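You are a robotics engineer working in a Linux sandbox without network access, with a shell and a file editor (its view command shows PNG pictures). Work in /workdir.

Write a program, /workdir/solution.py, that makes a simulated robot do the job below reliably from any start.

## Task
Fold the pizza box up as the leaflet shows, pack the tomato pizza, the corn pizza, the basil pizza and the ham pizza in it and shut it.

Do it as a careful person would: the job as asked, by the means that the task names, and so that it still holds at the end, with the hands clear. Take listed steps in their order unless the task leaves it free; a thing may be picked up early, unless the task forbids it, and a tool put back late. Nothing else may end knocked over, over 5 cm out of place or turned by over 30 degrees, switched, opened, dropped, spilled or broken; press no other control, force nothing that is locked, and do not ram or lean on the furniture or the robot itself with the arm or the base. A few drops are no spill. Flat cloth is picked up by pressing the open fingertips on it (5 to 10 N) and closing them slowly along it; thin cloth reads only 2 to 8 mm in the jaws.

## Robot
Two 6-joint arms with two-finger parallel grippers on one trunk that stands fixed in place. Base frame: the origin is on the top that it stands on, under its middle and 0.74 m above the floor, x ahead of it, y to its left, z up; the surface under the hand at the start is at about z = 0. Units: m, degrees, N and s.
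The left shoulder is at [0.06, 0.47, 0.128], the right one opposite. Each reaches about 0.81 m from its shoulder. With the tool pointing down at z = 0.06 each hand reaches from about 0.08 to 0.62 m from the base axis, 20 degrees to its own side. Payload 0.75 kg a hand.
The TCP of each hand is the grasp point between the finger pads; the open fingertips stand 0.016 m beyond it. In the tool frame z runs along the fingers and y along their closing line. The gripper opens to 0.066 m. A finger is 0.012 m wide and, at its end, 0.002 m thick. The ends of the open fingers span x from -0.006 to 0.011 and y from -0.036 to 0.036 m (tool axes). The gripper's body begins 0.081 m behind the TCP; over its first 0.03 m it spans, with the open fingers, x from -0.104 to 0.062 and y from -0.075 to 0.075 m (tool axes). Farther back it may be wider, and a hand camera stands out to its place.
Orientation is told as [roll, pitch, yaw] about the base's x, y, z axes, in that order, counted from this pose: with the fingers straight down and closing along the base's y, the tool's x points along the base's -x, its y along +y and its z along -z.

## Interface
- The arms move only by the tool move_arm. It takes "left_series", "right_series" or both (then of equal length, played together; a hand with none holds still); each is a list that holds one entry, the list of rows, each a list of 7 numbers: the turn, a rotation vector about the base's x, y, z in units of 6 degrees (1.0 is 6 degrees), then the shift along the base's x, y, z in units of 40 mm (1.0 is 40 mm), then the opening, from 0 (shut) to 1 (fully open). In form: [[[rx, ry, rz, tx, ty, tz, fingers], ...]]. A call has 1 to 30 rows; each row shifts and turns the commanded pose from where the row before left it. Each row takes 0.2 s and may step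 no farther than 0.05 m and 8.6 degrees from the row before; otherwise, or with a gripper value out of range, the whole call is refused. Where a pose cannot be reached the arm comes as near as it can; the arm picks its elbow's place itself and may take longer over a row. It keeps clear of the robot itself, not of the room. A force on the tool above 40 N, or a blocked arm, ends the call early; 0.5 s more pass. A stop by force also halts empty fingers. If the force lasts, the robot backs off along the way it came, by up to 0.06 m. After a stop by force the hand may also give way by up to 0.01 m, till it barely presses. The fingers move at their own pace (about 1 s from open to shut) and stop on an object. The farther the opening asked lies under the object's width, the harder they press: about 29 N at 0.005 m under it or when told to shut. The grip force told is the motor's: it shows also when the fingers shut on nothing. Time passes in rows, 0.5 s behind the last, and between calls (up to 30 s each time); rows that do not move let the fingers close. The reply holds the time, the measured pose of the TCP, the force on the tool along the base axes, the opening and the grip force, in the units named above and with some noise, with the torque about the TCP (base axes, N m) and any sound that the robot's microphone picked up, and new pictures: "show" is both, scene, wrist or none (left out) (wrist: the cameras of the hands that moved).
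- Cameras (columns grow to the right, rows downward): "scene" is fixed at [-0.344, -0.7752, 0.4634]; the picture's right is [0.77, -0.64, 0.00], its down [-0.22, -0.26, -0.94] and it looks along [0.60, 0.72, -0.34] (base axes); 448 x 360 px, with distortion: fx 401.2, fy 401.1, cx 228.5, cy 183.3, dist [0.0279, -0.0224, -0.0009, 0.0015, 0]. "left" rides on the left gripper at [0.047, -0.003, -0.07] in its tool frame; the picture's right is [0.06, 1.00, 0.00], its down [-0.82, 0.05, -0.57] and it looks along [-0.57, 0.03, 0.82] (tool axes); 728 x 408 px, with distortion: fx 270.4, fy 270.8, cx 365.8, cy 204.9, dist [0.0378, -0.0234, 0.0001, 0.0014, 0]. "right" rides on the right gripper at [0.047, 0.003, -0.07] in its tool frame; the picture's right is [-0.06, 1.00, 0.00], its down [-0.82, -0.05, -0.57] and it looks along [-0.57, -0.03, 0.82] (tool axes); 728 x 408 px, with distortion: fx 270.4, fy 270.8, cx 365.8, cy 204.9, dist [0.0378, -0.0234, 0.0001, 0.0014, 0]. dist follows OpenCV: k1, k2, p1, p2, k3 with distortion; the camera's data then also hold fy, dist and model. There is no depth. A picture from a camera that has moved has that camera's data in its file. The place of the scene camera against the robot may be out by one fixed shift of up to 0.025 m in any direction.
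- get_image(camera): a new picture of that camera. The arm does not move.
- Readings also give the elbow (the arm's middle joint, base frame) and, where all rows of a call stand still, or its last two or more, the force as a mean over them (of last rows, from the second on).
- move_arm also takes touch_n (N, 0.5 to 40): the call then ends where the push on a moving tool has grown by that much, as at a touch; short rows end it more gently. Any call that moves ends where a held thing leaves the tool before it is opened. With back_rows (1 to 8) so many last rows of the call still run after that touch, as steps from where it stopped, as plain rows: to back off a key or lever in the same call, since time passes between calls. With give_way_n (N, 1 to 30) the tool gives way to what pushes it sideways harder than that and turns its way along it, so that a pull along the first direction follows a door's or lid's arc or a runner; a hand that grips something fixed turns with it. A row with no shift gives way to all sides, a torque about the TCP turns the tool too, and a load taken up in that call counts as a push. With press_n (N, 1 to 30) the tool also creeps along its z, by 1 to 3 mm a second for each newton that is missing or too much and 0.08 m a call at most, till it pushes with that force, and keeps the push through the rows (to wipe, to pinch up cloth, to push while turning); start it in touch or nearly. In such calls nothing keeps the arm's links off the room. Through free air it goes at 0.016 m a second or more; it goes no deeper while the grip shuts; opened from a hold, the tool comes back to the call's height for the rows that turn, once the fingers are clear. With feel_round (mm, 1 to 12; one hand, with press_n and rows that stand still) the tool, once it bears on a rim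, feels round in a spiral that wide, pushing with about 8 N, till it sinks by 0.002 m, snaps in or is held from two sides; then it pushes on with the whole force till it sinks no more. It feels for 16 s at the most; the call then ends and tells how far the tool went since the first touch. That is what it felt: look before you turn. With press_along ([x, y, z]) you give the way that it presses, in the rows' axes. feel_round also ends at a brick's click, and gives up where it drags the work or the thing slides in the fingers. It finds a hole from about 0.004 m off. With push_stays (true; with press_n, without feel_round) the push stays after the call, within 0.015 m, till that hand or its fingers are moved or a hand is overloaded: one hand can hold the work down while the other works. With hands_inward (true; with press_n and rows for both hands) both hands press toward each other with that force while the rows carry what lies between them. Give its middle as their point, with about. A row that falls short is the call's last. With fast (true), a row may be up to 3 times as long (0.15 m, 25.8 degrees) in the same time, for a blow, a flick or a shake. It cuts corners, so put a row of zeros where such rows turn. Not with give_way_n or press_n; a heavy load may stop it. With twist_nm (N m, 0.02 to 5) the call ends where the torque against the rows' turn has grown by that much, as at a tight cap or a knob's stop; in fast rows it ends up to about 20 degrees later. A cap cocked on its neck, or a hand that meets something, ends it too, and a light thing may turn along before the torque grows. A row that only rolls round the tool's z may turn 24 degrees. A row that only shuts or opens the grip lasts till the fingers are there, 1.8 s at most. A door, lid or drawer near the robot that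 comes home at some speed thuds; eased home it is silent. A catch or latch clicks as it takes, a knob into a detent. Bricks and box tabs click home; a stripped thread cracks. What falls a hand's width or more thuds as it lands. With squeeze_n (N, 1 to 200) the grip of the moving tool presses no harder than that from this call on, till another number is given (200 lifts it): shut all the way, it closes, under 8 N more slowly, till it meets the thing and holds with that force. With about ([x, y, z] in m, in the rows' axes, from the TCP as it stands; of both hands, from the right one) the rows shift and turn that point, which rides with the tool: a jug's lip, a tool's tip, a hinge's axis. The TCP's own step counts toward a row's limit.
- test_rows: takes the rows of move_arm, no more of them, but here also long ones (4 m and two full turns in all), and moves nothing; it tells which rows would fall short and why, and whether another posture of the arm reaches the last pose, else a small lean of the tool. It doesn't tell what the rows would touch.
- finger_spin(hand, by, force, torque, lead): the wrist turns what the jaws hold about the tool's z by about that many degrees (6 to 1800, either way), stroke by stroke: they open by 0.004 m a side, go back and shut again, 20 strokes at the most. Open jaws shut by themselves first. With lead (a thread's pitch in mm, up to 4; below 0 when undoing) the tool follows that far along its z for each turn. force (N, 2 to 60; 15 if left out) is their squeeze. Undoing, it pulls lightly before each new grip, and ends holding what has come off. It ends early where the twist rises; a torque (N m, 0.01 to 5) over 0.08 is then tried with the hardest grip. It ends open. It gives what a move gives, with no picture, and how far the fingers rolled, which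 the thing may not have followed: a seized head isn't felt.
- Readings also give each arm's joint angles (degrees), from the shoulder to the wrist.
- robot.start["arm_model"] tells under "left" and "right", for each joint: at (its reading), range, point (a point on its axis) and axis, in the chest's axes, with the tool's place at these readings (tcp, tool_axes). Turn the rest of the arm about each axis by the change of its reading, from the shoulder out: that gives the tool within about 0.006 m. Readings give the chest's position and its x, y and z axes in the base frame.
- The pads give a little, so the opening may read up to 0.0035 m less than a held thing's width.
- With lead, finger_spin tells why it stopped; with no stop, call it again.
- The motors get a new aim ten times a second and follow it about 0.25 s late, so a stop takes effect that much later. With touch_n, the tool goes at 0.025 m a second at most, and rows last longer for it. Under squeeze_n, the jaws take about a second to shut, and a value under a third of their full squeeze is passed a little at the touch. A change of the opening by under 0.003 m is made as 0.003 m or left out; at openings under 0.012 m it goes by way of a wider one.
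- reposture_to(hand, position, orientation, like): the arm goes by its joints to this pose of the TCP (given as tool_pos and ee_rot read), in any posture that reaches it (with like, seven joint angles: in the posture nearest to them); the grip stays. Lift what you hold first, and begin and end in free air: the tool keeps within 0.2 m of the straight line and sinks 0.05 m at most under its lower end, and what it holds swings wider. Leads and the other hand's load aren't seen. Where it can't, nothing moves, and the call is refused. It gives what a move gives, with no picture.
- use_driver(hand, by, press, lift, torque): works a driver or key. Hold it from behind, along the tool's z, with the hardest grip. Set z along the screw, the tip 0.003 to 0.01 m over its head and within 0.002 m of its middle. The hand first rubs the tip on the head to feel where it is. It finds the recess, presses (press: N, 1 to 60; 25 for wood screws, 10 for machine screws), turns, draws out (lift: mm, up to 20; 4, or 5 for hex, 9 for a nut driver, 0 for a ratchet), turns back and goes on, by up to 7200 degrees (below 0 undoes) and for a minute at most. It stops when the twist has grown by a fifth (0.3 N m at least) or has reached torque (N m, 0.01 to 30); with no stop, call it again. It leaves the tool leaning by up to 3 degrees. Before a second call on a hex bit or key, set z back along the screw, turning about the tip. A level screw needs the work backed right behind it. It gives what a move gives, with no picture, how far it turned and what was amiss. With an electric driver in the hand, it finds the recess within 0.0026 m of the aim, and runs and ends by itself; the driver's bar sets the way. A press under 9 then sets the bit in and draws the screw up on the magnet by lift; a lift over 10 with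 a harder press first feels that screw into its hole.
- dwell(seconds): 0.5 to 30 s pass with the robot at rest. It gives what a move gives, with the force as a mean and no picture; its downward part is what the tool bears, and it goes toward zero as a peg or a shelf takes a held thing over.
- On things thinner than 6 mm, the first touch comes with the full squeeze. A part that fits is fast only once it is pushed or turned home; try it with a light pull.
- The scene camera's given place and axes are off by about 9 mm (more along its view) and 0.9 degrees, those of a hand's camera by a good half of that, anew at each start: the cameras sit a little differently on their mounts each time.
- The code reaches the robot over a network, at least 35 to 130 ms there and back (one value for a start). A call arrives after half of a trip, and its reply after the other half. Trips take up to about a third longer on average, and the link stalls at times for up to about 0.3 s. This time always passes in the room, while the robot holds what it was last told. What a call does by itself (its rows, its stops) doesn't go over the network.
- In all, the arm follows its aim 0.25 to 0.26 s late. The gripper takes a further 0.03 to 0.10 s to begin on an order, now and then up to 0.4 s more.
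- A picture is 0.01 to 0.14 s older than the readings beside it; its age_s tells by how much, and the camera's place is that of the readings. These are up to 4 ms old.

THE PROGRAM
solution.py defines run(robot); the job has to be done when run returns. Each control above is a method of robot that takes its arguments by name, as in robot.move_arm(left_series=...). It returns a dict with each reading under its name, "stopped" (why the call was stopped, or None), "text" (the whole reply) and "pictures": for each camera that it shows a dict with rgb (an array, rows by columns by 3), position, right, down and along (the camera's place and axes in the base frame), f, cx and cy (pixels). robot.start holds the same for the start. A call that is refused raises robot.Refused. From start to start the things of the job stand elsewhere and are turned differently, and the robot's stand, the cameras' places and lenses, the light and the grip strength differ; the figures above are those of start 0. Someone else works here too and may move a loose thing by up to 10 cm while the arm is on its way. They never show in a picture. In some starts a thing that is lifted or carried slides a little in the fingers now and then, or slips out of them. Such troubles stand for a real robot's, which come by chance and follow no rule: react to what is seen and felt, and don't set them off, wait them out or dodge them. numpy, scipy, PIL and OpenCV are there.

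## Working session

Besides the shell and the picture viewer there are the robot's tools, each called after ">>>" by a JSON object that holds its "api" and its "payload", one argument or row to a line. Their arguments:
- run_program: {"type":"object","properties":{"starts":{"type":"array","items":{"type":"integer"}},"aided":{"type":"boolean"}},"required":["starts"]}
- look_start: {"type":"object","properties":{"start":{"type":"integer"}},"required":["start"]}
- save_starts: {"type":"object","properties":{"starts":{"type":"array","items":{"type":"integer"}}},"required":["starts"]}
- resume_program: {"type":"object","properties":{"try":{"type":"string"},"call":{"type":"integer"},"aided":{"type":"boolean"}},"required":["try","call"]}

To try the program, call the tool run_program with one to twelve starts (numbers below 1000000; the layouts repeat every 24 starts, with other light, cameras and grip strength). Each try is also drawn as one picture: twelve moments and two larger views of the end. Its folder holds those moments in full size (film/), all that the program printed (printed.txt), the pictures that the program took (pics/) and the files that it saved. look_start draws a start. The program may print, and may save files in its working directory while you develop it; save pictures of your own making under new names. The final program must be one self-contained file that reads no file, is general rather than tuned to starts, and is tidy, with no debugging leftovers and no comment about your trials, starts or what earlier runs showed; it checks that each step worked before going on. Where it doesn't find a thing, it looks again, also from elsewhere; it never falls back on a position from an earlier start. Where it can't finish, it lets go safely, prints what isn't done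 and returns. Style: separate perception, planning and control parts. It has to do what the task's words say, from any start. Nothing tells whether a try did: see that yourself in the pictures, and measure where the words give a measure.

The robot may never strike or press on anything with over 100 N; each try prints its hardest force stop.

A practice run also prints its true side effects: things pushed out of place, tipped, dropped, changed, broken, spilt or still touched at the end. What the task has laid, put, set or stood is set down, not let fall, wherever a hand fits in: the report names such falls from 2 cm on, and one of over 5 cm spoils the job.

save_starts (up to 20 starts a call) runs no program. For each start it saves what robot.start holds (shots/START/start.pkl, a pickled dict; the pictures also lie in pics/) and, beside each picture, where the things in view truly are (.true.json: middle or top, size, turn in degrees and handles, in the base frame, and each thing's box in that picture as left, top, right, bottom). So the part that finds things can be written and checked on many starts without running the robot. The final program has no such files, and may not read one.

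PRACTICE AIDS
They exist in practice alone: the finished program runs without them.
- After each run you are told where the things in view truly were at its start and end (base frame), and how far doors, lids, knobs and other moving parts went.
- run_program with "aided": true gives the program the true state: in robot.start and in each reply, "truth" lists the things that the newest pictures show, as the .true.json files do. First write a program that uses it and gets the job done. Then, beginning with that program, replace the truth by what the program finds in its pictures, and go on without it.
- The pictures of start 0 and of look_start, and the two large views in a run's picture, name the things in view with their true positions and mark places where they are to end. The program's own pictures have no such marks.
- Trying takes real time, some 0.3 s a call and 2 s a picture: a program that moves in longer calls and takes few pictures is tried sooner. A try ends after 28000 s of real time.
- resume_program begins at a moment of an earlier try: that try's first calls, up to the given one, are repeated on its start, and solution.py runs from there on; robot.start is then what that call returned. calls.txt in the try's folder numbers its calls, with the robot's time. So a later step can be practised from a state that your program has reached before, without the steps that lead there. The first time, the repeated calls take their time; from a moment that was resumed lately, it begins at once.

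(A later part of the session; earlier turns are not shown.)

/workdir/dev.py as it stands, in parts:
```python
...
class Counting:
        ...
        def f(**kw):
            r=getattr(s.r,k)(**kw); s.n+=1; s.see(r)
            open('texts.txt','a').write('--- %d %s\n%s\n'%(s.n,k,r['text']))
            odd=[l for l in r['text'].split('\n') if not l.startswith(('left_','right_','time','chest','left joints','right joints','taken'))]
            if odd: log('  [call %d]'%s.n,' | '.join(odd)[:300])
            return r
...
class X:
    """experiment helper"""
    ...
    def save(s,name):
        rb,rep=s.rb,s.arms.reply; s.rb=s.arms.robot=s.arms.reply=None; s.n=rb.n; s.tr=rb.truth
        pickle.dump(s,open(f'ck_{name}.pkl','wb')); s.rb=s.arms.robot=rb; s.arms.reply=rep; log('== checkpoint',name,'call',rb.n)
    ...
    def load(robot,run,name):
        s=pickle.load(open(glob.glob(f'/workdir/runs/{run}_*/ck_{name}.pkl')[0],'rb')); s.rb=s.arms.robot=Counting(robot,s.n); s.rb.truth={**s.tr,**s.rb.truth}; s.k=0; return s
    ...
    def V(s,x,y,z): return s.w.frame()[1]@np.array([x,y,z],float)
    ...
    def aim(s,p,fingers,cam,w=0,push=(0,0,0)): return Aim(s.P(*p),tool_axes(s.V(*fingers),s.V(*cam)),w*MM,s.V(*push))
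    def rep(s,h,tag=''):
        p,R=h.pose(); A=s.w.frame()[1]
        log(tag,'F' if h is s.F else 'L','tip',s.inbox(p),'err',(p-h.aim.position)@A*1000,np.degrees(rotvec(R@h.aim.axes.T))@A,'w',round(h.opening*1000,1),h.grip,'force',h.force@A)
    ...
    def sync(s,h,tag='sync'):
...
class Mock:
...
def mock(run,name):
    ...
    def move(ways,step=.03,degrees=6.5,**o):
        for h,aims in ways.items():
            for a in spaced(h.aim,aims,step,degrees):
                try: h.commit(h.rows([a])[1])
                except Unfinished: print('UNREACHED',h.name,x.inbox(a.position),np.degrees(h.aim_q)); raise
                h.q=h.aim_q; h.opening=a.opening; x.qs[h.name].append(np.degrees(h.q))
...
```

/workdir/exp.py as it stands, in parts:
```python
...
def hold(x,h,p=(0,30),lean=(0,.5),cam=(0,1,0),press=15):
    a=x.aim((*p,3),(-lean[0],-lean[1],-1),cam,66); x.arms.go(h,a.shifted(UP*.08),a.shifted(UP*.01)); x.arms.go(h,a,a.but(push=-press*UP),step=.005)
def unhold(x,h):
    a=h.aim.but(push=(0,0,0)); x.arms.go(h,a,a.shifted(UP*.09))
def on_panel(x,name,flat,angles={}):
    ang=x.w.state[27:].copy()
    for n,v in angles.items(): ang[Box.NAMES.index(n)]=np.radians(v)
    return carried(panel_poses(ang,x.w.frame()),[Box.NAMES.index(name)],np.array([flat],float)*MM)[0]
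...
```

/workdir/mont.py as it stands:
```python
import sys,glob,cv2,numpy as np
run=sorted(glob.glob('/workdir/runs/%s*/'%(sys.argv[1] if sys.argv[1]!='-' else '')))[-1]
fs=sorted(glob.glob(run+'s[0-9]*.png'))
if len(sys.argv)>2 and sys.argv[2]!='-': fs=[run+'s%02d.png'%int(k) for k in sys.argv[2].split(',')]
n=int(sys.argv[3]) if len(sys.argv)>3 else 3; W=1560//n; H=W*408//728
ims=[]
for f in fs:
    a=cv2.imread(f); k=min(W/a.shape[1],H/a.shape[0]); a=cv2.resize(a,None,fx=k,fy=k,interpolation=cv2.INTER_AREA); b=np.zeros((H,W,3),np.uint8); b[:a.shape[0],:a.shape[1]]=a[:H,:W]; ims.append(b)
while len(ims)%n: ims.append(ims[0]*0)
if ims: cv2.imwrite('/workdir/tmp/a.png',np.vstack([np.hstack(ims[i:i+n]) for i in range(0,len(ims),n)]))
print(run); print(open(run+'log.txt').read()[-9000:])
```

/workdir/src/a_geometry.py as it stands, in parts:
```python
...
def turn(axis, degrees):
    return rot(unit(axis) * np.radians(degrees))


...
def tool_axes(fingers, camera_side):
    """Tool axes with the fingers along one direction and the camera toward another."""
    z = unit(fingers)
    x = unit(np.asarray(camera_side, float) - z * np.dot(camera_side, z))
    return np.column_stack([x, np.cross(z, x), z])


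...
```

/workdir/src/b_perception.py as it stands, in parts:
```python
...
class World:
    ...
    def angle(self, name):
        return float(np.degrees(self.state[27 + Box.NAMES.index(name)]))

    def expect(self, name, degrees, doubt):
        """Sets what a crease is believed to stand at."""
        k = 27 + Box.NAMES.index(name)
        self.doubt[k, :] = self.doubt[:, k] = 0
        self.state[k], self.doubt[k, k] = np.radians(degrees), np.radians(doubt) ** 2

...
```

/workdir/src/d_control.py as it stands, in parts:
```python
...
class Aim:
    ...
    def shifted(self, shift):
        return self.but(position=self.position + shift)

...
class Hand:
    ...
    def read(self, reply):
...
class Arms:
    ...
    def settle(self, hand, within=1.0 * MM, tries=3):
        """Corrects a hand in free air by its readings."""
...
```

```bash
cd /workdir; cat $(ls -d runs/* | tail -1)/log.txt | grep -v 'inner\|near in' | cut -c1-160
```

```text
   sync 0 sync {} box [0.  0.  0.5] 0.0 tilt 0
   sq in [-14.8   0.3   2.1] out [39.2  0.4 -0.3] w 54.0 14.3 F 6 24.3 lever -25
   17 in [-14.6  -0.    2.5] out [35.8  0.2 16.9] w 52.4 13.5 F 7 28.3 lever -29
  [call 413] stopped in row 16 (left hand): the held thing left the tool; the commanded pose is now the measured one
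   42 in [-6.3 -0.   3.5] out [21.8  0.4 29.1] w 38.0 0.1 F 7 16.4 lever 3
   rolled in [-6.3 -0.   3.5] out [21.8  0.4 29.1] w 38.0 0.1 F 7 16.4 lever 3
   top d=15 end=7.0 in [-6.3 -0.   3.5] out [21.8  0.4 29.1] w 38.0 0.1 F 7 16.4 lever 3
   sync 1 top {'near wing': 19, 'back wall': -1} box [ 1.  -1.   0.5] -0.7 tilt 0
   sync 2 rest {'near wing': 19} box [ 5.1 -1.7  0.5] 0.0 tilt 0
   sq in [-21.9   0.3   2.1] out [37.4  0.2  2.3] w 59.3 8.1 F -1 23.8 lever -31
   rolled in [-19.   -1.    3.7] out [13.3 -0.5 33.1] w 43.7 7.6 F 4 27.2 lever -1
   top d=22 end=10.1 in [-18.3  -1.    3.8] out [13.6 -0.5 33. ] w 43.3 10.3 F 7 29.4 lever 1
   sync 3 top {'near wing': 81} box [0.  0.  0.5] 0.0 tilt 0
   sync 4 rest {'near wing': 46} box [ 2.1 -1.9  0.5] 0.0 tilt 0
   sq in [-31.4   1.3   2. ] out [23.3  1.   1.9] w 54.7 4.6 F -4 19.0 lever -33
   rolled in [-29.3   0.4   3.5] out [-19.9   0.5  11.8] w 12.5 0.1 F 3 21.4 lever 2
   top d=32 end=14.9 in [-29.3   0.4   3.5] out [-19.9   0.5  11.8] w 12.5 0.1 F 3 21.4 lever 2
   sync 5 top {'near wing': 149} box [-0.1  1.   0.5] 0.3 tilt 0
   sync 6 rest {'near wing': 87} box [ 3.2 -3.8  0.5] 0.3 tilt 0
   sq in [-15.7   0.    2.7] out [43.2 -0.5  0.5] w 58.9 17.3 F 8 20.0 lever -28
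   17 in [-13.1   0.7   3. ] out [37.2  1.1 17.8] w 52.4 11.5 F 7 19.6 lever -27
   42 in [-12.8   1.8   3. ] out [19.9  2.2 32. ] w 43.7 0.1 F 0 19.5 lever -10
   rolled in [-12.8   1.8   3. ] out [19.9  2.2 32. ] w 43.7 0.1 F 0 19.5 lever -10
   top d=15 end=7.0 in [-12.8   1.8   3. ] out [19.9  2.2 32. ] w 43.7 0.1 F 0 19.5 lever -10
   sync 7 top {'far wing': 15, 'near wing': 87} box [0.  0.  0.5] 1.3 tilt 0
   sync 8 rest {'far wing': 15, 'near wing': 87} box [-1.  -1.   0.5] 0.3 tilt 0
   sq in [-25.3  -0.4   2.3] out [40.1 -1.3  2. ] w 65.4 7.8 F 0 25.8 lever -34
   rolled in [-18.3   0.1   3.7] out [15.7  0.2 34.7] w 46.0 8.2 F 7 19.1 lever 3
   top d=21 end=9.6 in [-13.7   2.5   3.7] out [13.9  3.  29.3] w 37.6 11.3 F 10 20.8 lever -5
   sync 9 top {'far wing': 59, 'near wing': 87} box [-6.  -0.2  0.5] 2.0 tilt 0
   sync 10 rest {'far wing': 37, 'near wing': 87} box [-4.  -3.   0.5] 0.7 tilt 0
   sq in [-28.3   1.9   2.2] out [26.8  1.9  1.5] w 55.1 6.5 F -3 30.4 lever -30
   rolled in [-27.6   3.    3.2] out [-18.3   3.2  11.5] w 12.5 0.2 F -5 30.0 lever 3
   top d=28 end=12.8 in [-27.6   3.    3.2] out [-18.3   3.2  11.5] w 12.5 0.2 F -5 30.0 lever 3
   sync 11 top {'far wing': 151, 'near wing': 87} box [-1.  -1.   0.5] -0.0 tilt 0
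   sync 12 rest {'far wing': 90, 'near wing': 87} box [ 1.  -1.   0.5] -0.3 tilt 0
== checkpoint wings call 492
```

```bash
cd /workdir; cat >> exp.py <<'E'
def liftlid(x,h,top=58,turned=38,cam=(1,0,0),hold=8):
    A=x.arms; a0=x.w.angle('back wall')
    def at(al,w,up=0):
        g=np.radians(al*turned/top); f=x.V(0,np.sin(g),-np.cos(g)); p=on_panel(x,'lid flap',(0,314.7+20,1.5),{'back wall':al,'lid flap':90-al+np.degrees(g)})
        return Aim(p-f*up*MM,tool_axes(f,x.V(*cam)),w*MM)
    A.go(h,at(a0,40,70),at(a0,40,30)); A.go(h,at(a0,40),step=.01); A.settle(h); A.go(h,at(a0,0),squeeze_n=20); A.go(h,at(a0,0)); x.rep(h,'grip')
    for lo,hi in ((a0,20),(20,top)):
        A.go(h,*[at(a,0) for a in np.arange(lo,hi,2.5)],at(hi,0)); x.rep(h,hi); x.sync(h,'lift')
    x.rb.dwell(seconds=hold); rest=.62*(top-8)
    A.go(h,*[at(a,0) for a in np.arange(top,rest,-3)],at(rest,0)); A.go(h,at(rest,40),at(rest,40,40)); x.sync(h,'rest')
E
cat > solution.py <<'E'
import sys; sys.path.insert(0,'/workdir')
from exp import *
def steps(x):
    A=x.arms; F,L=x.F,x.L; ONLY[:]=['back wall','wing','lid']; x.sync(L)
    hold(x,F,(0,-30),(0,-.5),(0,-1,0)); liftlid(x,L); x.sync('scene'); x.sync(F)
def run(robot):
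    x=X.load(robot,'074','wings'); steps(x); x.save('lifted')
E
cat > tmp/mk.py <<'E'
import sys; sys.path.insert(0,'/workdir')
import dev, exp, solution
x=dev.mock(sys.argv[1],sys.argv[2]); x.rep=lambda *a:0
solution.steps(x)
for n,q in x.qs.items():
    if q: print(n,dev.np.min(q,0),dev.np.max(q,0))
E
python3 tmp/mk.py 074 wings
```

```text
  at  left [ 71.7 -11.3 136.2 -46.7  54.8  10.3]
  at lift left [  60.2  -16.8  131.4   -7.3   77.5 -117. ]
  at lift left [  72.5   10.9   85.8  -12.4  120.2 -109.6]
  at rest left [  65.8  -10.6  111.9   -8.7   98.  -113.4]Traceback (most recent call last):
  File "/workdir/tmp/mk.py", line 4, in <module>
    solution.steps(x)
    ~~~~~~~~~~~~~~^^^
  File "/workdir/solution.py", line 5, in steps
    hold(x,F,(0,-30),(0,-.5),(0,-1,0)); liftlid(x,L); x.sync('scene'); x.sync(F)
                                                      ~~~~~~^^^^^^^^^
  File "/workdir/dev.py", line 101, in <lambda>
    A.move=move; x.sync=lambda h,tag='': print('  at',tag,h.name,np.degrees(h.q)); x.rb=type('R',(),{'dwell':lambda s,**k:0})()
                                                          ^^^^^^
AttributeError: 'str' object has no attribute 'name'
```

```bash
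cd /workdir; sed -i "s/x.sync=lambda h,tag='': print/x.sync=lambda h,tag='': isinstance(h,str) or print/" dev.py; python3 tmp/mk.py 074 wings | tail -2
```

```text
left [  50.4  -29.4   85.8  -43.5   48.7 -128.9] [ 72.5  10.9 149.4  -0.9 120.2   0.7]
right [ 58.8  -5.5 104.7  -0.1  29.8 -40.2] [ 68.6  19.  110.6  21.8  98.9  -8.8]
```

>>> {"api": "resume_program", "payload": {
  "try": "074_start0",
  "call": 492,
  "aided": true
}}

```text
start 0: the program crashed; ended at 983 s after 12 calls; force stops 0; side effects: pizza box is still touched; pizza box flap is still touched; picture: runs/075_start0/film.png
truly, at the start (base frame, m): pizza box middle [0.188, 0.071, 0.002], turned 29.0 degrees; tomato pizza middle [0.112, -0.203, 0.021], turned -85.0 degrees; pizza box inside top [0.187, 0.072, 0.003], turned 29.0 degrees; corn pizza middle [0.115, -0.297, 0.021], turned -2.0 degrees; basil pizza middle [0.219, -0.292, 0.021], turned 94.0 degrees; ham pizza middle [0.215, -0.198, 0.021], turned 179.0 degrees; pizza box right lid wing middle [0.164, 0.322, 0.002], turned to 0.0 degrees (shut 90.0, open 0.0); wooden serving board middle [0.165, -0.247, 0.006], turned -88.0 degrees; pizza box right back ear middle [0.229, 0.227, 0.002], turned to 0.0 degrees (shut 90.0, open 0.0); leaflet middle [0.462, 0.102, 0.133], turned -88.0 degrees
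truly, at the end (base frame, m): pizza box middle [0.192, 0.013, 0.002], turned 1.0 degrees; tomato pizza middle [0.112, -0.203, 0.021], turned -85.0 degrees; corn pizza middle [0.115, -0.297, 0.021], turned -2.0 degrees; basil pizza middle [0.219, -0.292, 0.021], turned 94.0 degrees; ham pizza middle [0.215, -0.198, 0.021], turned 179.0 degrees; pizza box lid flap middle [0.186, 0.309, 0.096], turned to 81.5 degrees (shut 90.0, open 0.0); pizza box inner wall middle [0.194, -0.072, 0.028], turned to 96.2 degrees (shut 90.0, open 0.0); pizza box front wall middle [0.194, -0.079, 0.027], turned to 89.5 degrees (shut 90.0, open 0.0); pizza box wall top middle [0.194, -0.076, 0.052], turned to 82.9 degrees (shut 90.0, open 0.0); pizza box left side middle [0.105, 0.011, 0.027], turned to 88.8 degrees (shut 90.0, open 0.0); pizza box right side middle [0.278, 0.014, 0.027], turned to 90.0 degrees (shut 90.0, open 0.0); pizza box lid middle [0.187, 0.234, 0.044], turned to 9.6 degrees (shut 90.0, open 0.0); pizza box left lid wing middle [0.105, 0.228, 0.063], turned to 87.1 degrees (shut 90.0, open 0.0); pizza box right lid wing middle [0.27, 0.231, 0.063], turned to 89.7 degrees (shut 90.0, open 0.0); pizza box left back ear middle [0.131, 0.101, 0.027], turned to 88.2 degrees (shut 90.0, open 0.0); pizza box right back ear middle [0.249, 0.103, 0.026], turned to 87.4 degrees (shut 90.0, open 0.0)
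truly, parts that move: pizza box right lid wing turns from 90 (shut) to 0 (open) degrees: 0 at the start, 0 to 151.4 on the way, 89.7 at the end; pizza box right back ear turns from 90 (shut) to 0 (open) degrees: 0 at the start, 0 to 87.6 on the way, 87.4 at the end; pizza box lid flap turns from 90 (shut) to 0 (open) degrees: 88 at the start, 81.5 to 90.6 on the way, 81.5 at the end; pizza box lid turns from 90 (shut) to 0 (open) degrees: 0.2 at the start, 0 to 9.6 on the way, 9.6 at the end; pizza box left lid wing turns from 90 (shut) to 0 (open) degrees: 0.2 at the start, 0.2 to 153.3 on the way, 87.1 at the end; pizza box back wall turns from 90 (shut) to 0 (open) degrees: -0.2 at the start, -0.9 to -0 on the way, -0 at the end; pizza box left back ear turns from 90 (shut) to 0 (open) degrees: 88.4 at the start, 88.2 to 88.4 on the way, 88.2 at the end; pizza box wall top turns from 90 (shut) to 0 (open) degrees: 83.4 at the start, 82.9 to 83.4 on the way, 82.9 at the end
Traceback (most recent call last):
  File "solution.py", line 7, in run
    x=X.load(robot,'074','wings'); steps(x); x.save('lifted')
                                   ~~~~~^^^
  File "solution.py", line 5, in steps
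    hold(x,F,(0,-30),(0,-.5),(0,-1,0)); liftlid(x,L); x.sync('scene'); x.sync(F)
                                        ~~~~~~~^^^^^
  File "/workdir/exp.py", line 212, in liftlid
    A.go(h,*[at(a,0) for a in np.arange(lo,hi,2.5)],at(hi,0)); x.rep(h,hi); x.sync(h,'lift')
    ~~~~^^^^^^^^^^^^^^^^^^^^^^^^^^^^^^^^^^^^^^^^^^^^^^^^^^^^^
  File "/workdir/src/d_control.py", line 162, in go
    self.move({hand: list(aims)}, **options)
    ~~~~~~~~~^^^^^^^^^^^^^^^^^^^^^^^^^^^^^^^
  File "/workdir/src/d_control.py", line 147, in move
    rows = {f"{hand.name}_series": [hand.rows(aims)[0]] for hand, aims in parts.items()}
                                    ~~~~~~~~~^^^^^^
  File "/workdir/src/d_control.py", line 90, in rows
    raise Unfinished(f"the {self.name} hand cannot reach {aim.position.round(3)}")
dev.Unfinished: the left hand cannot reach [0.2 0.2 0.2]
```

```bash
cd /workdir; python3 mont.py - - | cut -c1-220
```

```text
/workdir/runs/075_start0/
   sync 0 sync {'far wing': 90, 'lid flap': 88, 'near wing': 87} box [0.  0.  0.5] -0.3 tilt 0
grip L tip [  1.9 314.5  24.9] err [ 1.9 -0.2  3.4] [-0.5 -0.2  0.9] w 2.3 18.2 force [-0.7  3.3  0.5]
20 L tip [  1.2 296.   98.3] err [ 1.2 -0.7  1. ] [-0.1 -0.3  0.3] w 2.3 17.9 force [ 0.3  2.3 -1.6]
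   sync 1 lift {'lid flap': 82, 'lid': 10, 'near wing': 87, 'far wing': 90} box [0.  1.  0.5] -0.3 tilt 0
```

View /workdir/tmp/a.png

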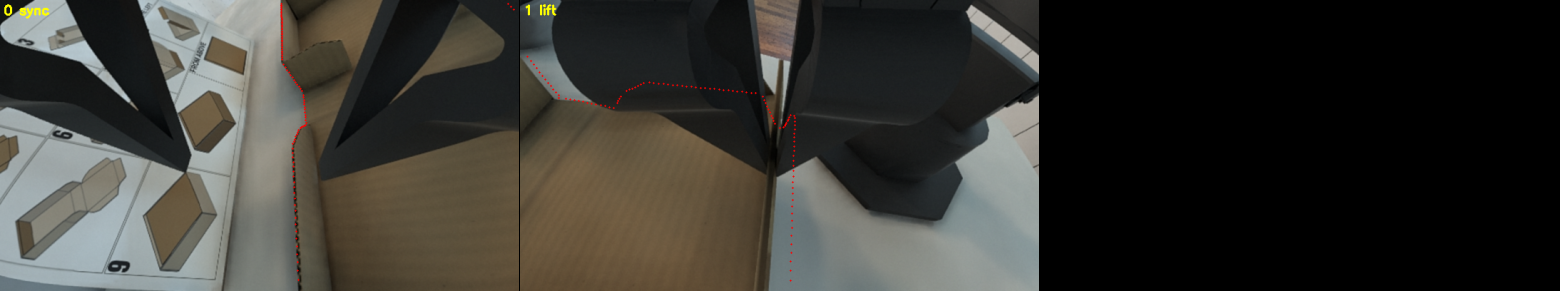

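```bash
cd /workdir; sed -i "s/{'back wall':al,'lid flap':90-al+np.degrees(g)}/{'back wall':al,'lid':0,'lid flap':90-al+np.degrees(g)}/" exp.py
cat >> exp.py <<'E'
def pushlid(x,h,tilt=30,t2=45,hold=8):
    A=x.arms; a1,a2=x.w.angle('back wall'),x.w.angle('lid'); g=np.radians(tilt); f=x.V(0,-np.sin(g),-np.cos(g)); ax=tool_axes(f,x.V(0,1,0))
    def at(a1,a2,back=0,up=0):
        an={'back wall':a1,'lid':a2}; face=turn(x.V(1,0,0),20)@f; face=face if face[2]>f[2] else turn(x.V(1,0,0),-20)@f
        if a1+a2<90-tilt-20: p=on_panel(x,'lid',(0,316,0),an)+face*.02
        else: p=on_panel(x,'lid',(0,296,0),an)
        return Aim(p+ax[:,0]*5*MM+x.V(0,back,up)*MM,ax,50*MM)
    A.go(h,at(a1,a2,20,60),at(a1,a2,20)); A.go(h,at(a1,a2),step=.01); x.rep(h,'touch')
    A.go(h,*[at(a,a2) for a in np.arange(a1,60,3)]); x.rep(h,60); x.sync(x.F,'60')
    A.go(h,*[at(a,a2) for a in np.arange(60,90.1,3)]); x.rep(h,90); x.sync(x.F,'90')
    for lo,hi in ((a2,t2/2),(t2/2,t2)):
        A.go(h,*[at(90,a) for a in np.arange(lo,hi,3)],at(90,hi)); x.rep(h,hi); x.sync(x.F,'on')
    x.rb.dwell(seconds=hold); r2=.62*(t2-8)
    A.go(h,*[at(90+(52-90)*k,t2+(r2-t2)*k) for k in np.linspace(0,1,16)]); A.go(h,at(52,r2,25),at(52,r2,25,40)); x.sync(h,'rest')
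E
cat > solution.py <<'E'
import sys; sys.path.insert(0,'/workdir')
from exp import *
def steps(x):
    A=x.arms; F,L=x.F,x.L; ONLY[:]=['back wall','wing','lid']; x.sync(L)
    hold(x,F,(0,-30),(0,-.5),(0,-1,0)); liftlid(x,L,top=55,turned=33); x.sync('scene')
    if hasattr(x,'qs'): x.w.expect('back wall',29,1)
    else: x.save('lifted')
    pushlid(x,L,t2=35); x.sync('scene')
def run(robot):
    x=X.load(robot,'074','wings'); steps(x); x.save('raised')
E
python3 tmp/mk.py 074 wings | tail -9
```

```text
  at lift left [  71.4    6.    91.4  -11.2  114.7 -109.8]
  at rest left [  64.5  -13.3  114.9   -8.    94.9 -114.5]
  at 60 right [ 68.6  19.  110.6  21.8  29.8 -40.2]
  at 90 right [ 68.6  19.  110.6  21.8  29.8 -40.2]
  at on right [ 68.6  19.  110.6  21.8  29.8 -40.2]
  at on right [ 68.6  19.  110.6  21.8  29.8 -40.2]
  at rest left [ 49.5 -31.7 122.2  19.4  67.8 -44.1]
left [  25.1  -42.8   91.4  -43.5   48.7 -128.9] [ 71.4   6.  151.3  31.2 114.7   0.7]
right [ 58.8  -5.5 104.7  -0.1  29.8 -40.2] [ 68.6  19.  110.6  21.8  98.9  -8.8]
```

>>> {"api": "resume_program", "payload": {
  "try": "074_start0",
  "call": 492,
  "aided": true
}}

```text
start 0: the program ran to its end; ended at 1029 s after 34 calls; force stops 0; side effects: pizza box is still touched; picture: runs/076_start0/film.png
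truly, at the start (base frame, m): pizza box middle [0.188, 0.071, 0.002], turned 29.0 degrees; tomato pizza middle [0.112, -0.203, 0.021], turned -85.0 degrees; pizza box inside top [0.187, 0.072, 0.003], turned 29.0 degrees; corn pizza middle [0.115, -0.297, 0.021], turned -2.0 degrees; basil pizza middle [0.219, -0.292, 0.021], turned 94.0 degrees; ham pizza middle [0.215, -0.198, 0.021], turned 179.0 degrees; pizza box right lid wing middle [0.164, 0.322, 0.002], turned to 0.0 degrees (shut 90.0, open 0.0); wooden serving board middle [0.165, -0.247, 0.006], turned -88.0 degrees; pizza box right back ear middle [0.229, 0.227, 0.002], turned to 0.0 degrees (shut 90.0, open 0.0); leaflet middle [0.462, 0.102, 0.133], turned -88.0 degrees
truly, at the end (base frame, m): pizza box middle [0.195, 0.008, 0.002], turned 1.0 degrees; tomato pizza middle [0.112, -0.203, 0.021], turned -85.0 degrees; pizza box inside top [0.195, 0.01, 0.003], turned 1.0 degrees; corn pizza middle [0.115, -0.297, 0.021], turned -2.0 degrees; basil pizza middle [0.219, -0.292, 0.021], turned 94.0 degrees; ham pizza middle [0.215, -0.198, 0.021], turned 179.0 degrees; pizza box inner wall middle [0.196, -0.077, 0.028], turned to 96.4 degrees (shut 90.0, open 0.0); pizza box front wall middle [0.196, -0.084, 0.027], turned to 89.5 degrees (shut 90.0, open 0.0); pizza box lid flap middle [0.192, 0.232, 0.181], turned to 88.3 degrees (shut 90.0, open 0.0); pizza box wall top middle [0.196, -0.081, 0.052], turned to 82.7 degrees (shut 90.0, open 0.0); pizza box left side middle [0.108, 0.007, 0.027], turned to 88.8 degrees (shut 90.0, open 0.0); pizza box right side middle [0.281, 0.009, 0.027], turned to 90.0 degrees (shut 90.0, open 0.0); pizza box left back ear middle [0.135, 0.096, 0.027], turned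 to 88.7 degrees (shut 90.0, open 0.0); pizza box right back ear middle [0.252, 0.098, 0.026], turned to 87.8 degrees (shut 90.0, open 0.0); pizza box back wall middle [0.194, 0.119, 0.018], turned to 40.7 degrees (shut 90.0, open 0.0); pizza box lid middle [0.193, 0.193, 0.101], turned to 9.6 degrees (shut 90.0, open 0.0)
truly, parts that move: pizza box right lid wing turns from 90 (shut) to 0 (open) degrees: 0 at the start, 0 to 89.7 on the way, 89.7 at the end; pizza box right back ear turns from 90 (shut) to 0 (open) degrees: 0 at the start, 0 to 87.8 on the way, 87.8 at the end; pizza box lid turns from 90 (shut) to 0 (open) degrees: 0 at the start, -29.2 to 29.2 on the way, 9.6 at the end; pizza box lid flap turns from 90 (shut) to 0 (open) degrees: 87.8 at the start, 64.7 to 93.4 on the way, 88.3 at the end; pizza box back wall turns from 90 (shut) to 0 (open) degrees: -0 at the start, -0 to 90.5 on the way, 40.7 at the end; pizza box left lid wing turns from 90 (shut) to 0 (open) degrees: 87.1 at the start, 87.1 to 87.1 on the way, 87.1 at the end; pizza box left back ear turns from 90 (shut) to 0 (open) degrees: 88.2 at the start, 88.1 to 88.7 on the way, 88.7 at the end; pizza box wall top turns from 90 (shut) to 0 (open) degrees: 82.9 at the start, 82.7 to 82.9 on the way, 82.7 at the end
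```

```bash
cd /workdir; python3 mont.py - - 4 | cut -c1-220
```

```text
/workdir/runs/076_start0/
   sync 0 sync {'far wing': 90, 'lid flap': 88, 'near wing': 87} box [0.  0.  0.5] -0.3 tilt 0
grip L tip [  0.9 314.5  24.7] err [ 0.9 -0.2  3.2] [-0.1 -0.6 -0.3] w 2.3 17.9 force [-1.   1.7  0.9]
20 L tip [  0.8 296.4  98.3] err [ 0.8 -0.7  0.9] [-0.  -0.3  0. ] w 2.3 17.8 force [-0.7  1.2 -1.1]
   sync 1 lift {'lid flap': 80, 'lid': 10, 'near wing': 87, 'far wing': 90} box [0.  1.  0.5] -0.3 tilt 0
55 L tip [ -0.5 207.2 202.1] err [-0.5 -1.5  1. ] [-0.3 -0.6 -0.2] w 2.3 17.6 force [ 1.2  0.8 -4.6]
   sync 2 lift {'lid flap': 65, 'lid': 10, 'near wing': 87, 'far wing': 90} box [0.  0.  0.5] -0.0 tilt 0
   sync 3 rest {'lid flap': 78, 'back wall': 17, 'lid': -1} box [0.  0.  0.5] 0.0 tilt 0
   sync 4 sync {'lid flap': 78, 'back wall': 17, 'lid': -1} box [0.  0.  0.5] -0.3 tilt 0
== checkpoint lifted call 511
touch L tip [ -0.5 302.1  41.8] err [-0.5  5.2 -4.3] [1.6 0.4 0.2] w 49.0 0.3 force [-1.6 13.6  3. ]
60 L tip [ -1.9 205.9 171. ] err [-1.9  0.1 -0.4] [ 0.7  0.5 -0.3] w 49.0 0.2 force [-1.2  2.1 -1.7]
   sync 5 60 {'lid flap': 88, 'lid': 15, 'near wing': 87, 'far wing': 90} box [ 0.9 -4.   0.5] -0.3 tilt 0
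90 L tip [ -2.2  99.9 203.4] err [-2.2 -0.6 -0.1] [ 0.8 -0.  -0. ] w 49.0 0.0 force [ 0.2  1.7 -1.1]
   sync 6 90 {'lid flap': 88, 'lid': 18, 'near wing': 87, 'far wing': 90, 'back wall': 76} box [0.  0.  0.5] 0.0 tilt 0
17.5 L tip [ -3.8  50.7 198.2] err [-3.7 -0.1  1.4] [ 0.6 -0.1  0. ] w 49.0 0.0 force [-0.3  2.7 -0.7]
   sync 7 on {'lid flap': 88, 'lid': 18, 'near wing': 87, 'far wing': 90, 'back wall': 90} box [0.  0.  0.5] 0.0 tilt 0
35 L tip [ -2.3  18.9 184.9] err [-2.3 10.4  8.5] [ 1.2 -0.3 -0.1] w 49.0 0.1 force [-5.6 31.2 12.6]
   sync 8 on {'lid flap': 88, 'lid': 29, 'near wing': 87, 'far wing': 90, 'back wall': 90} box [ 1.  -1.   0.5] 0.0 tilt 0
   sync 9 rest {'lid flap': 88, 'back wall': 41, 'lid': 10} box [ 1.  -0.   0.5] 0.0 tilt 0
   sync 10 sync {'lid flap': 88, 'back wall': 41, 'lid': 10} box [0.  0.  0.5] 0.0 tilt 0
== checkpoint raised call 526
```

View /workdir/tmp/a.png

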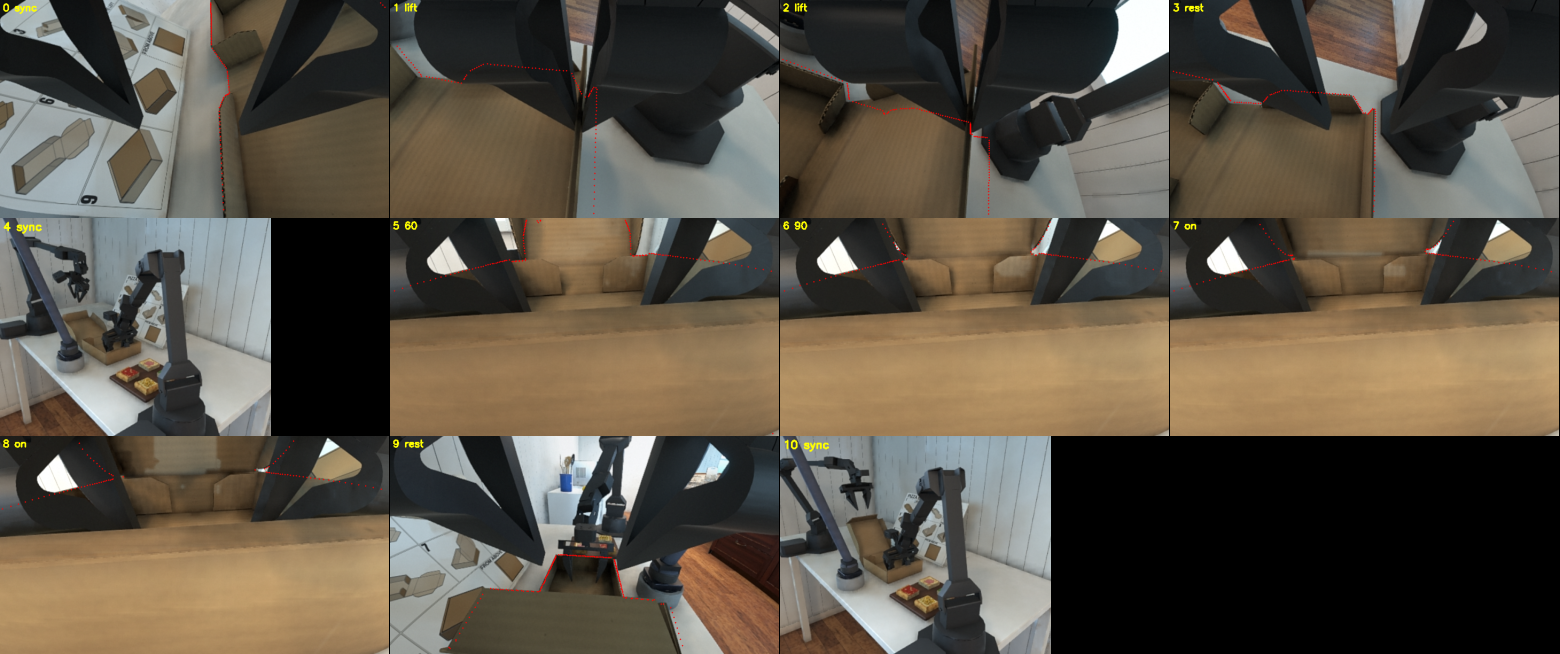

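```bash
cd /workdir; cat >> exp.py <<'E'
def shoehorn(x,h,y=-84,press=6):
    a=x.aim((0,y,56.5),(0,1,-1),(0,-1,0),50); x.arms.go(h,a.shifted(x.V(0,-.03,.06)),a.shifted(UP*.008)); x.arms.settle(h); x.arms.go(h,a,a.but(push=-press*UP),step=.004); x.rep(h,'horn')
def shutlid(x,h,s0=85,watch=True):
    A=x.arms; a1,a2=x.w.angle('back wall'),x.w.angle('lid'); F=x.F
    def at(a1,a2,s,tilt=45,back=0,up=0,push=0):
        g=np.radians(tilt); ax=tool_axes(x.V(0,-np.sin(g),-np.cos(g)),x.V(0,1,0)); an={'back wall':a1,'lid':a2}; k=np.radians(tilt-20.6); face=x.V(0,-np.sin(k),-np.cos(k))
        p=on_panel(x,'lid',(0,316,0),an)+face*(174.5-s)*MM if a1+a2<90-tilt+20.6 else on_panel(x,'lid',(0,141.5+s,0),an)
        return Aim(p+ax[:,0]*5*MM+x.V(0,back,up)*MM,ax,50*MM,-push*UP)
    A.go(h,at(a1,a2,155,45,20,60),at(a1,a2,155,45,20)); A.go(h,at(a1,a2,155),step=.01); x.rep(h,'touch')
    A.go(h,*[at(a,a2,155) for a in np.arange(a1,72-a2,3)],*[at(72-a2+k*(18+a2),a2,155+k*(s0-155)) for k in np.linspace(0,1,10)]); x.rep(h,90); x.sync(F,'90')
    tilt=lambda a: np.interp(a,[30,90],[45,25])
    for lo,hi in ((a2,45),(45,65),(65,73),(73,78),(78,83)):
        A.go(h,*[at(90,a,s0,tilt(a)) for a in np.arange(lo,hi,2.5)],at(90,hi,s0,tilt(hi))); x.rep(h,hi); x.sync(F,str(hi))
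    a=F.aim.but(push=(0,0,0)); A.go(F,a,a.shifted(x.V(0,-.04,.02)))
    A.go(h,at(90,87,s0,25),at(90,90,s0,25,push=4),degrees=1); x.rep(h,'shut'); x.sync(F,'shut'); x.rb.dwell(seconds=15)
    A.go(h,at(90,90,s0,25,up=15),step=.003); x.sync(F,'eased'); A.go(h,at(90,90,s0,25,back=30,up=90),step=.01); x.sync(F,'off'); x.rb.dwell(seconds=20); x.sync(F,'later')
E
cat > solution.py <<'E'
import sys; sys.path.insert(0,'/workdir')
from exp import *
def steps(x):
    A=x.arms; F,L=x.F,x.L; ONLY[:]=['back','wing','lid']; L.bias*=0; F.bias*=0
    unhold(x,F); shoehorn(x,F); x.sync(F); shutlid(x,L); x.sync('scene')
def run(robot):
    x=X.load(robot,'076','raised'); steps(x); x.save('shut')
E
python3 tmp/mk.py 076 raised | tail -2
```

```text
left [ 23.7 -42.5 104.   10.5  25.8 -86.5] [ 70.   14.4 147.8  47.   70.  -26.5]
right [  54.8  -10.8  104.    14.9   24.2 -101.6] [ 68.6  19.  138.1  78.8  44.7 -31.8]
```

>>> {"api": "resume_program", "payload": {
  "try": "076_start0",
  "call": 526,
  "aided": true
}}

```text
start 0: the program crashed; ended at 1054 s after 19 calls; force stops 1, the hardest at 41 N; side effects: pizza box roll is still touched; pizza box lid is still touched; pizza box flap is still touched; picture: runs/077_start0/film.png
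truly, at the start (base frame, m): pizza box middle [0.188, 0.071, 0.002], turned 29.0 degrees; tomato pizza middle [0.112, -0.203, 0.021], turned -85.0 degrees; pizza box inside top [0.187, 0.072, 0.003], turned 29.0 degrees; corn pizza middle [0.115, -0.297, 0.021], turned -2.0 degrees; basil pizza middle [0.219, -0.292, 0.021], turned 94.0 degrees; ham pizza middle [0.215, -0.198, 0.021], turned 179.0 degrees; pizza box right lid wing middle [0.164, 0.322, 0.002], turned to 0.0 degrees (shut 90.0, open 0.0); wooden serving board middle [0.165, -0.247, 0.006], turned -88.0 degrees; pizza box right back ear middle [0.229, 0.227, 0.002], turned to 0.0 degrees (shut 90.0, open 0.0); leaflet middle [0.462, 0.102, 0.133], turned -88.0 degrees
truly, at the end (base frame, m): pizza box middle [0.197, 0.004, 0.002], turned 0.0 degrees; tomato pizza middle [0.112, -0.203, 0.021], turned -85.0 degrees; pizza box inside top [0.197, 0.005, 0.003], turned 0.0 degrees; corn pizza middle [0.115, -0.297, 0.021], turned -2.0 degrees; basil pizza middle [0.219, -0.292, 0.021], turned 94.0 degrees; ham pizza middle [0.215, -0.198, 0.021], turned 179.0 degrees; pizza box lid middle [0.197, 0.013, 0.082], turned to 68.3 degrees (shut 90.0, open 0.0); pizza box wall top middle [0.197, -0.084, 0.052], turned to 82.5 degrees (shut 90.0, open 0.0); pizza box lid flap middle [0.197, -0.074, 0.093], turned to 92.6 degrees (shut 90.0, open 0.0); pizza box inner wall middle [0.197, -0.081, 0.028], turned to 96.6 degrees (shut 90.0, open 0.0); pizza box front wall middle [0.197, -0.088, 0.027], turned to 90.6 degrees (shut 90.0, open 0.0); pizza box right front ear middle [0.254, -0.084, 0.027], turned to 90.9 degrees (shut 90.0, open 0.0); pizza box left lid wing middle [0.114, 0.003, 0.065],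 turned to 87.2 degrees (shut 90.0, open 0.0); pizza box right lid wing middle [0.279, 0.003, 0.065], turned to 89.7 degrees (shut 90.0, open 0.0); pizza box back wall middle [0.197, 0.095, 0.027], turned to 91.1 degrees (shut 90.0, open 0.0); pizza box left back ear middle [0.137, 0.084, 0.027], turned to 106.3 degrees (shut 90.0, open 0.0)
truly, parts that move: pizza box right lid wing turns from 90 (shut) to 0 (open) degrees: 0 at the start, 0 to 89.7 on the way, 89.7 at the end; pizza box right back ear turns from 90 (shut) to 0 (open) degrees: 0 at the start, 0 to 87.8 on the way, 87.8 at the end; pizza box lid turns from 90 (shut) to 0 (open) degrees: 0 at the start, -29.2 to 68.7 on the way, 68.3 at the end; pizza box lid flap turns from 90 (shut) to 0 (open) degrees: 87.8 at the start, 64.7 to 93.4 on the way, 92.6 at the end; pizza box back wall turns from 90 (shut) to 0 (open) degrees: -0 at the start, -0 to 91.5 on the way, 91.1 at the end; pizza box left lid wing turns from 90 (shut) to 0 (open) degrees: 87.1 at the start, 87 to 87.2 on the way, 87.2 at the end; pizza box left back ear turns from 90 (shut) to 0 (open) degrees: 88.2 at the start, 88.1 to 115.1 on the way, 106.3 at the end; pizza box wall top turns from 90 (shut) to 0 (open) degrees: 82.9 at the start, 82.5 to 82.9 on the way, 82.5 at the end
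Traceback (most recent call last):
  File "solution.py", line 7, in run
    x=X.load(robot,'076','raised'); steps(x); x.save('shut')
                                    ~~~~~^^^
  File "solution.py", line 5, in steps
    unhold(x,F); shoehorn(x,F); x.sync(F); shutlid(x,L); x.sync('scene')
                                           ~~~~~~~^^^^^
  File "/workdir/exp.py", line 241, in shutlid
    A.go(h,*[at(90,a,s0,tilt(a)) for a in np.arange(lo,hi,2.5)],at(90,hi,s0,tilt(hi))); x.rep(h,hi); x.sync(F,str(hi))
    ~~~~^^^^^^^^^^^^^^^^^^^^^^^^^^^^^^^^^^^^^^^^^^^^^^^^^^^^^^^^^^^^^^^^^^^^^^^^^^^^^^
  File "/workdir/src/d_control.py", line 162, in go
    self.move({hand: list(aims)}, **options)
    ~~~~~~~~~^^^^^^^^^^^^^^^^^^^^^^^^^^^^^^^
  File "/workdir/src/d_control.py", line 158, in move
    raise Unfinished(stopped)
dev.Unfinished: stopped in row 3 (left hand): the force on the tool passed its limit at 41 N (the readings are from after the stop); the commanded pose is now the measured one
```

```bash
cd /workdir; python3 mont.py - - 4 | cut -c1-220
```

```text
/workdir/runs/077_start0/
horn F tip [  1.1 -85.   56.6] err [ 1.1 -1.   0.1] [-0.2 -0.5  0.2] w 50.5 0.1 force [ 0.4 -0.   1.9]
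   sync 0 sync {'lid flap': 88, 'lid': 10, 'near wing': 87, 'far wing': 90} box [0.  1.  0.5] 0.0 tilt 0
touch L tip [ -0.6 235.2 143.4] err [-0.6 -2.3 -2.7] [0.  0.4 0.2] w 49.0 0.1 force [-0.5  2.2 -0.7]
90 L tip [  0.3  83.5 128.6] err [ 0.3  1.2 -3.4] [ 0.7 -0.   0.4] w 49.0 0.0 force [-0.3  2.1  1.2]
   sync 1 90 {'lid': 18, 'near wing': 87, 'lid flap': 88, 'far wing': 90, 'back wall': 85, 'near back ear': 89} box [-0.  -1.   0.5] 0.0 tilt 0
45 L tip [ -0.2  37.2 105.8] err [-0.2  0.9 -3.6] [ 0.4 -0.   0.1] w 49.0 0.2 force [-1.3  4.6 -0.3]
   sync 2 45 {'lid': 46, 'near wing': 87, 'far wing': 90, 'lid flap': 88, 'back wall': 90, 'near back ear': 90} box [0.  0.  0.5] -1.0 tilt 0
65 L tip [-0.2 20.  83.8] err [-0.2  0.8 -2.2] [ 0.1 -0.2  0.1] w 49.0 0.0 force [-1.2  4.   1.2]
   sync 3 65 {'lid': 66, 'lid flap': 88, 'near wing': 87, 'far wing': 90, 'back wall': 90, 'near back ear': 90} box [0.  0.  0.5] 0.0 tilt 0
73 L tip [ 0.6 15.9 80.6] err [0.6 1.  5.4] [-0.3 -0.4  0. ] w 49.0 0.4 force [-2.4 12.9 11.2]
   sync 4 73 {'lid': 69, 'lid flap': 91, 'near wing': 87, 'far wing': 90, 'back wall': 91, 'near back ear': 93} box [ 1.  -3.   0.5] 0.0 tilt 0
78 L tip [ 0.4 16.9 80.5] err [ 0.4  3.9 12.3] [-0.6 -0.5 -0. ] w 49.4 1.2 force [-6.4 26.1 21.1]
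   sync 5 78 {'lid': 68, 'lid flap': 93, 'near wing': 87, 'far wing': 90, 'back wall': 92, 'near back ear': 115} box [ 0.   0.  -0.5] 0.0 tilt 0
  [call 545] stops so far: 1, the hardest at 41 N | stopped in row 3 (left hand): the force on the tool passed its limit at 41 N (the readings are from after the stop); the commanded pose is now the measured one
```

View /workdir/tmp/a.png

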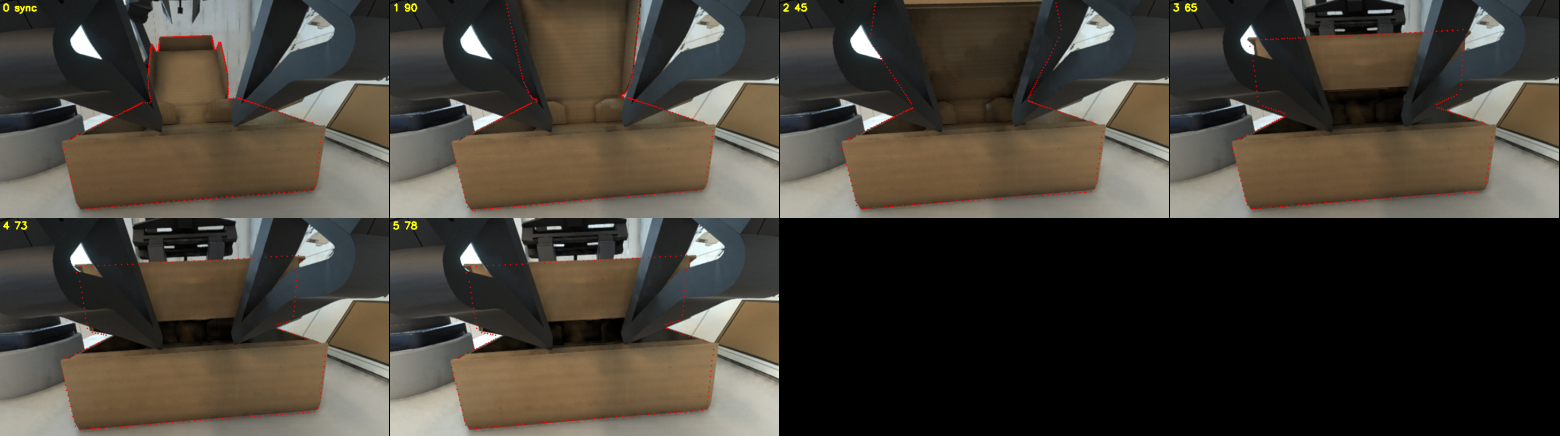

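```bash
cd /workdir; python3 - <<'E'
s=open('exp.py').read()
old=s[s.index("    for lo,hi in ((a2,45),(45,65)"):s.index("    A.go(h,at(90,87,s0,25)")]
new='''    on=lambda lo,hi: [*[at(90,a,s0,tilt(a)) for a in np.arange(lo,hi,2.5)],at(90,hi,s0,tilt(hi))]
    A.go(h,*on(a2,55)); x.rep(h,55); x.sync(F,'55')
    def tuck(a,flap,back=0):
        ax=F.aim.axes; return Aim(on_panel(x,'lid flap',(0,314.7+21,0),{'back wall':90,'lid':a,'lid flap':flap})+ax[:,0]*5*MM-x.V(0,back,0)*MM,ax,50*MM)
    a=F.aim.but(push=(0,0,0)); A.go(F,a,a.shifted(x.V(0,-.025,.01)),tuck(72,88,15)); A.go(h,*on(55,72)); A.settle(h); x.rep(h,72); x.sync(F,'72')
    A.go(F,tuck(72,106),step=.004); x.rep(F,'tuck'); x.sync(F,'tuck')
    A.move({h:[at(90,a,s0,tilt(a)) for a in range(73,80)],F:[tuck(a,106) for a in range(73,80)]}); x.rep(h,79); x.rep(F,79); x.sync(F,'79')
    A.go(F,tuck(79,106,10),step=.004); A.go(F,F.aim.shifted(x.V(0,-.04,.02))); x.sync(F,'away')
'''
open('exp.py','w').write(s.replace(old,new))
E
sed -i 's/shoehorn(x,F);/shoehorn(x,F,press=9);/' solution.py; python3 tmp/mk.py 076 raised | tail -2
```

```text
left [ 23.7 -42.5 104.   10.5  25.8 -86.5] [ 70.   14.4 147.8  47.   70.  -26.5]
right [  53.8  -10.8  104.    14.9   24.2 -101.6] [ 68.6  19.  139.1  78.8  44.7 -31.8]
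```

>>> {"api": "resume_program", "payload": {
  "try": "076_start0",
  "call": 526,
  "aided": true
}}

```text
start 0: the program ran to its end; ended at 1101 s after 33 calls; force stops 0; side effects: none; picture: runs/078_start0/film.png
truly, at the start (base frame, m): pizza box middle [0.188, 0.071, 0.002], turned 29.0 degrees; tomato pizza middle [0.112, -0.203, 0.021], turned -85.0 degrees; pizza box inside top [0.187, 0.072, 0.003], turned 29.0 degrees; corn pizza middle [0.115, -0.297, 0.021], turned -2.0 degrees; basil pizza middle [0.219, -0.292, 0.021], turned 94.0 degrees; ham pizza middle [0.215, -0.198, 0.021], turned 179.0 degrees; pizza box right lid wing middle [0.164, 0.322, 0.002], turned to 0.0 degrees (shut 90.0, open 0.0); wooden serving board middle [0.165, -0.247, 0.006], turned -88.0 degrees; pizza box right back ear middle [0.229, 0.227, 0.002], turned to 0.0 degrees (shut 90.0, open 0.0); leaflet middle [0.462, 0.102, 0.133], turned -88.0 degrees
truly, at the end (base frame, m): pizza box middle [0.195, 0.01, 0.002], turned 0.0 degrees; tomato pizza middle [0.112, -0.203, 0.021], turned -85.0 degrees; pizza box inside top [0.195, 0.012, 0.003], turned 0.0 degrees; corn pizza middle [0.115, -0.297, 0.021], turned -2.0 degrees; basil pizza middle [0.219, -0.292, 0.021], turned 94.0 degrees; ham pizza middle [0.215, -0.198, 0.021], turned 179.0 degrees; pizza box wall top middle [0.195, -0.078, 0.052], turned to 82.5 degrees (shut 90.0, open 0.0); pizza box front wall middle [0.196, -0.082, 0.027], turned to 89.5 degrees (shut 90.0, open 0.0); pizza box lid flap middle [0.195, -0.07, 0.035], turned to 88.3 degrees (shut 90.0, open 0.0); pizza box inner wall middle [0.195, -0.075, 0.028], turned to 96.6 degrees (shut 90.0, open 0.0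); pizza box lid middle [0.195, 0.017, 0.054], turned to 91.2 degrees (shut 90.0, open 0.0); wooden serving board middle [0.165, -0.247, 0.006], turned -88.0 degrees; pizza box right lid wing middle [0.277, 0.014, 0.034], turned to 89.6 degrees (shut 90.0, open 0.0); pizza box left lid wing middle [0.113, 0.013, 0.034], turned to 87.8 degrees (shut 90.0, open 0.0); pizza box right side middle [0.282, 0.01, 0.027], turned to 90.0 degrees (shut 90.0, open 0.0); pizza box left side middle [0.109, 0.01, 0.027], turned to 89.5 degrees (shut 90.0, open 0.0)
truly, parts that move: pizza box right lid wing turns from 90 (shut) to 0 (open) degrees: 0 at the start, 0 to 89.7 on the way, 89.6 at the end; pizza box right back ear turns from 90 (shut) to 0 (open) degrees: 0 at the start, 0 to 90 on the way, 89.4 at the end; pizza box inner wall turns from 90 (shut) to 0 (open) degrees: 96.4 at the start, 96.4 to 96.6 on the way, 96.6 at the end; pizza box front wall turns from 90 (shut) to 0 (open) degrees: 89.5 at the start, 89.5 to 89.5 on the way, 89.5 at the end; pizza box lid flap turns from 90 (shut) to 0 (open) degrees: 88.3 at the start, 88.2 to 99.1 on the way, 88.3 at the end; pizza box wall top turns from 90 (shut) to 0 (open) degrees: 82.7 at the start, 82.5 to 82.7 on the way, 82.5 at the end; pizza box left side turns from 90 (shut) to 0 (open) degrees: 88.8 at the start, 88.8 to 89.5 on the way, 89.5 at the end; pizza box right side turns from 90 (shut) to 0 (open) degrees: 90 at the start, 90 to 90 on the way, 90 at the end
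```

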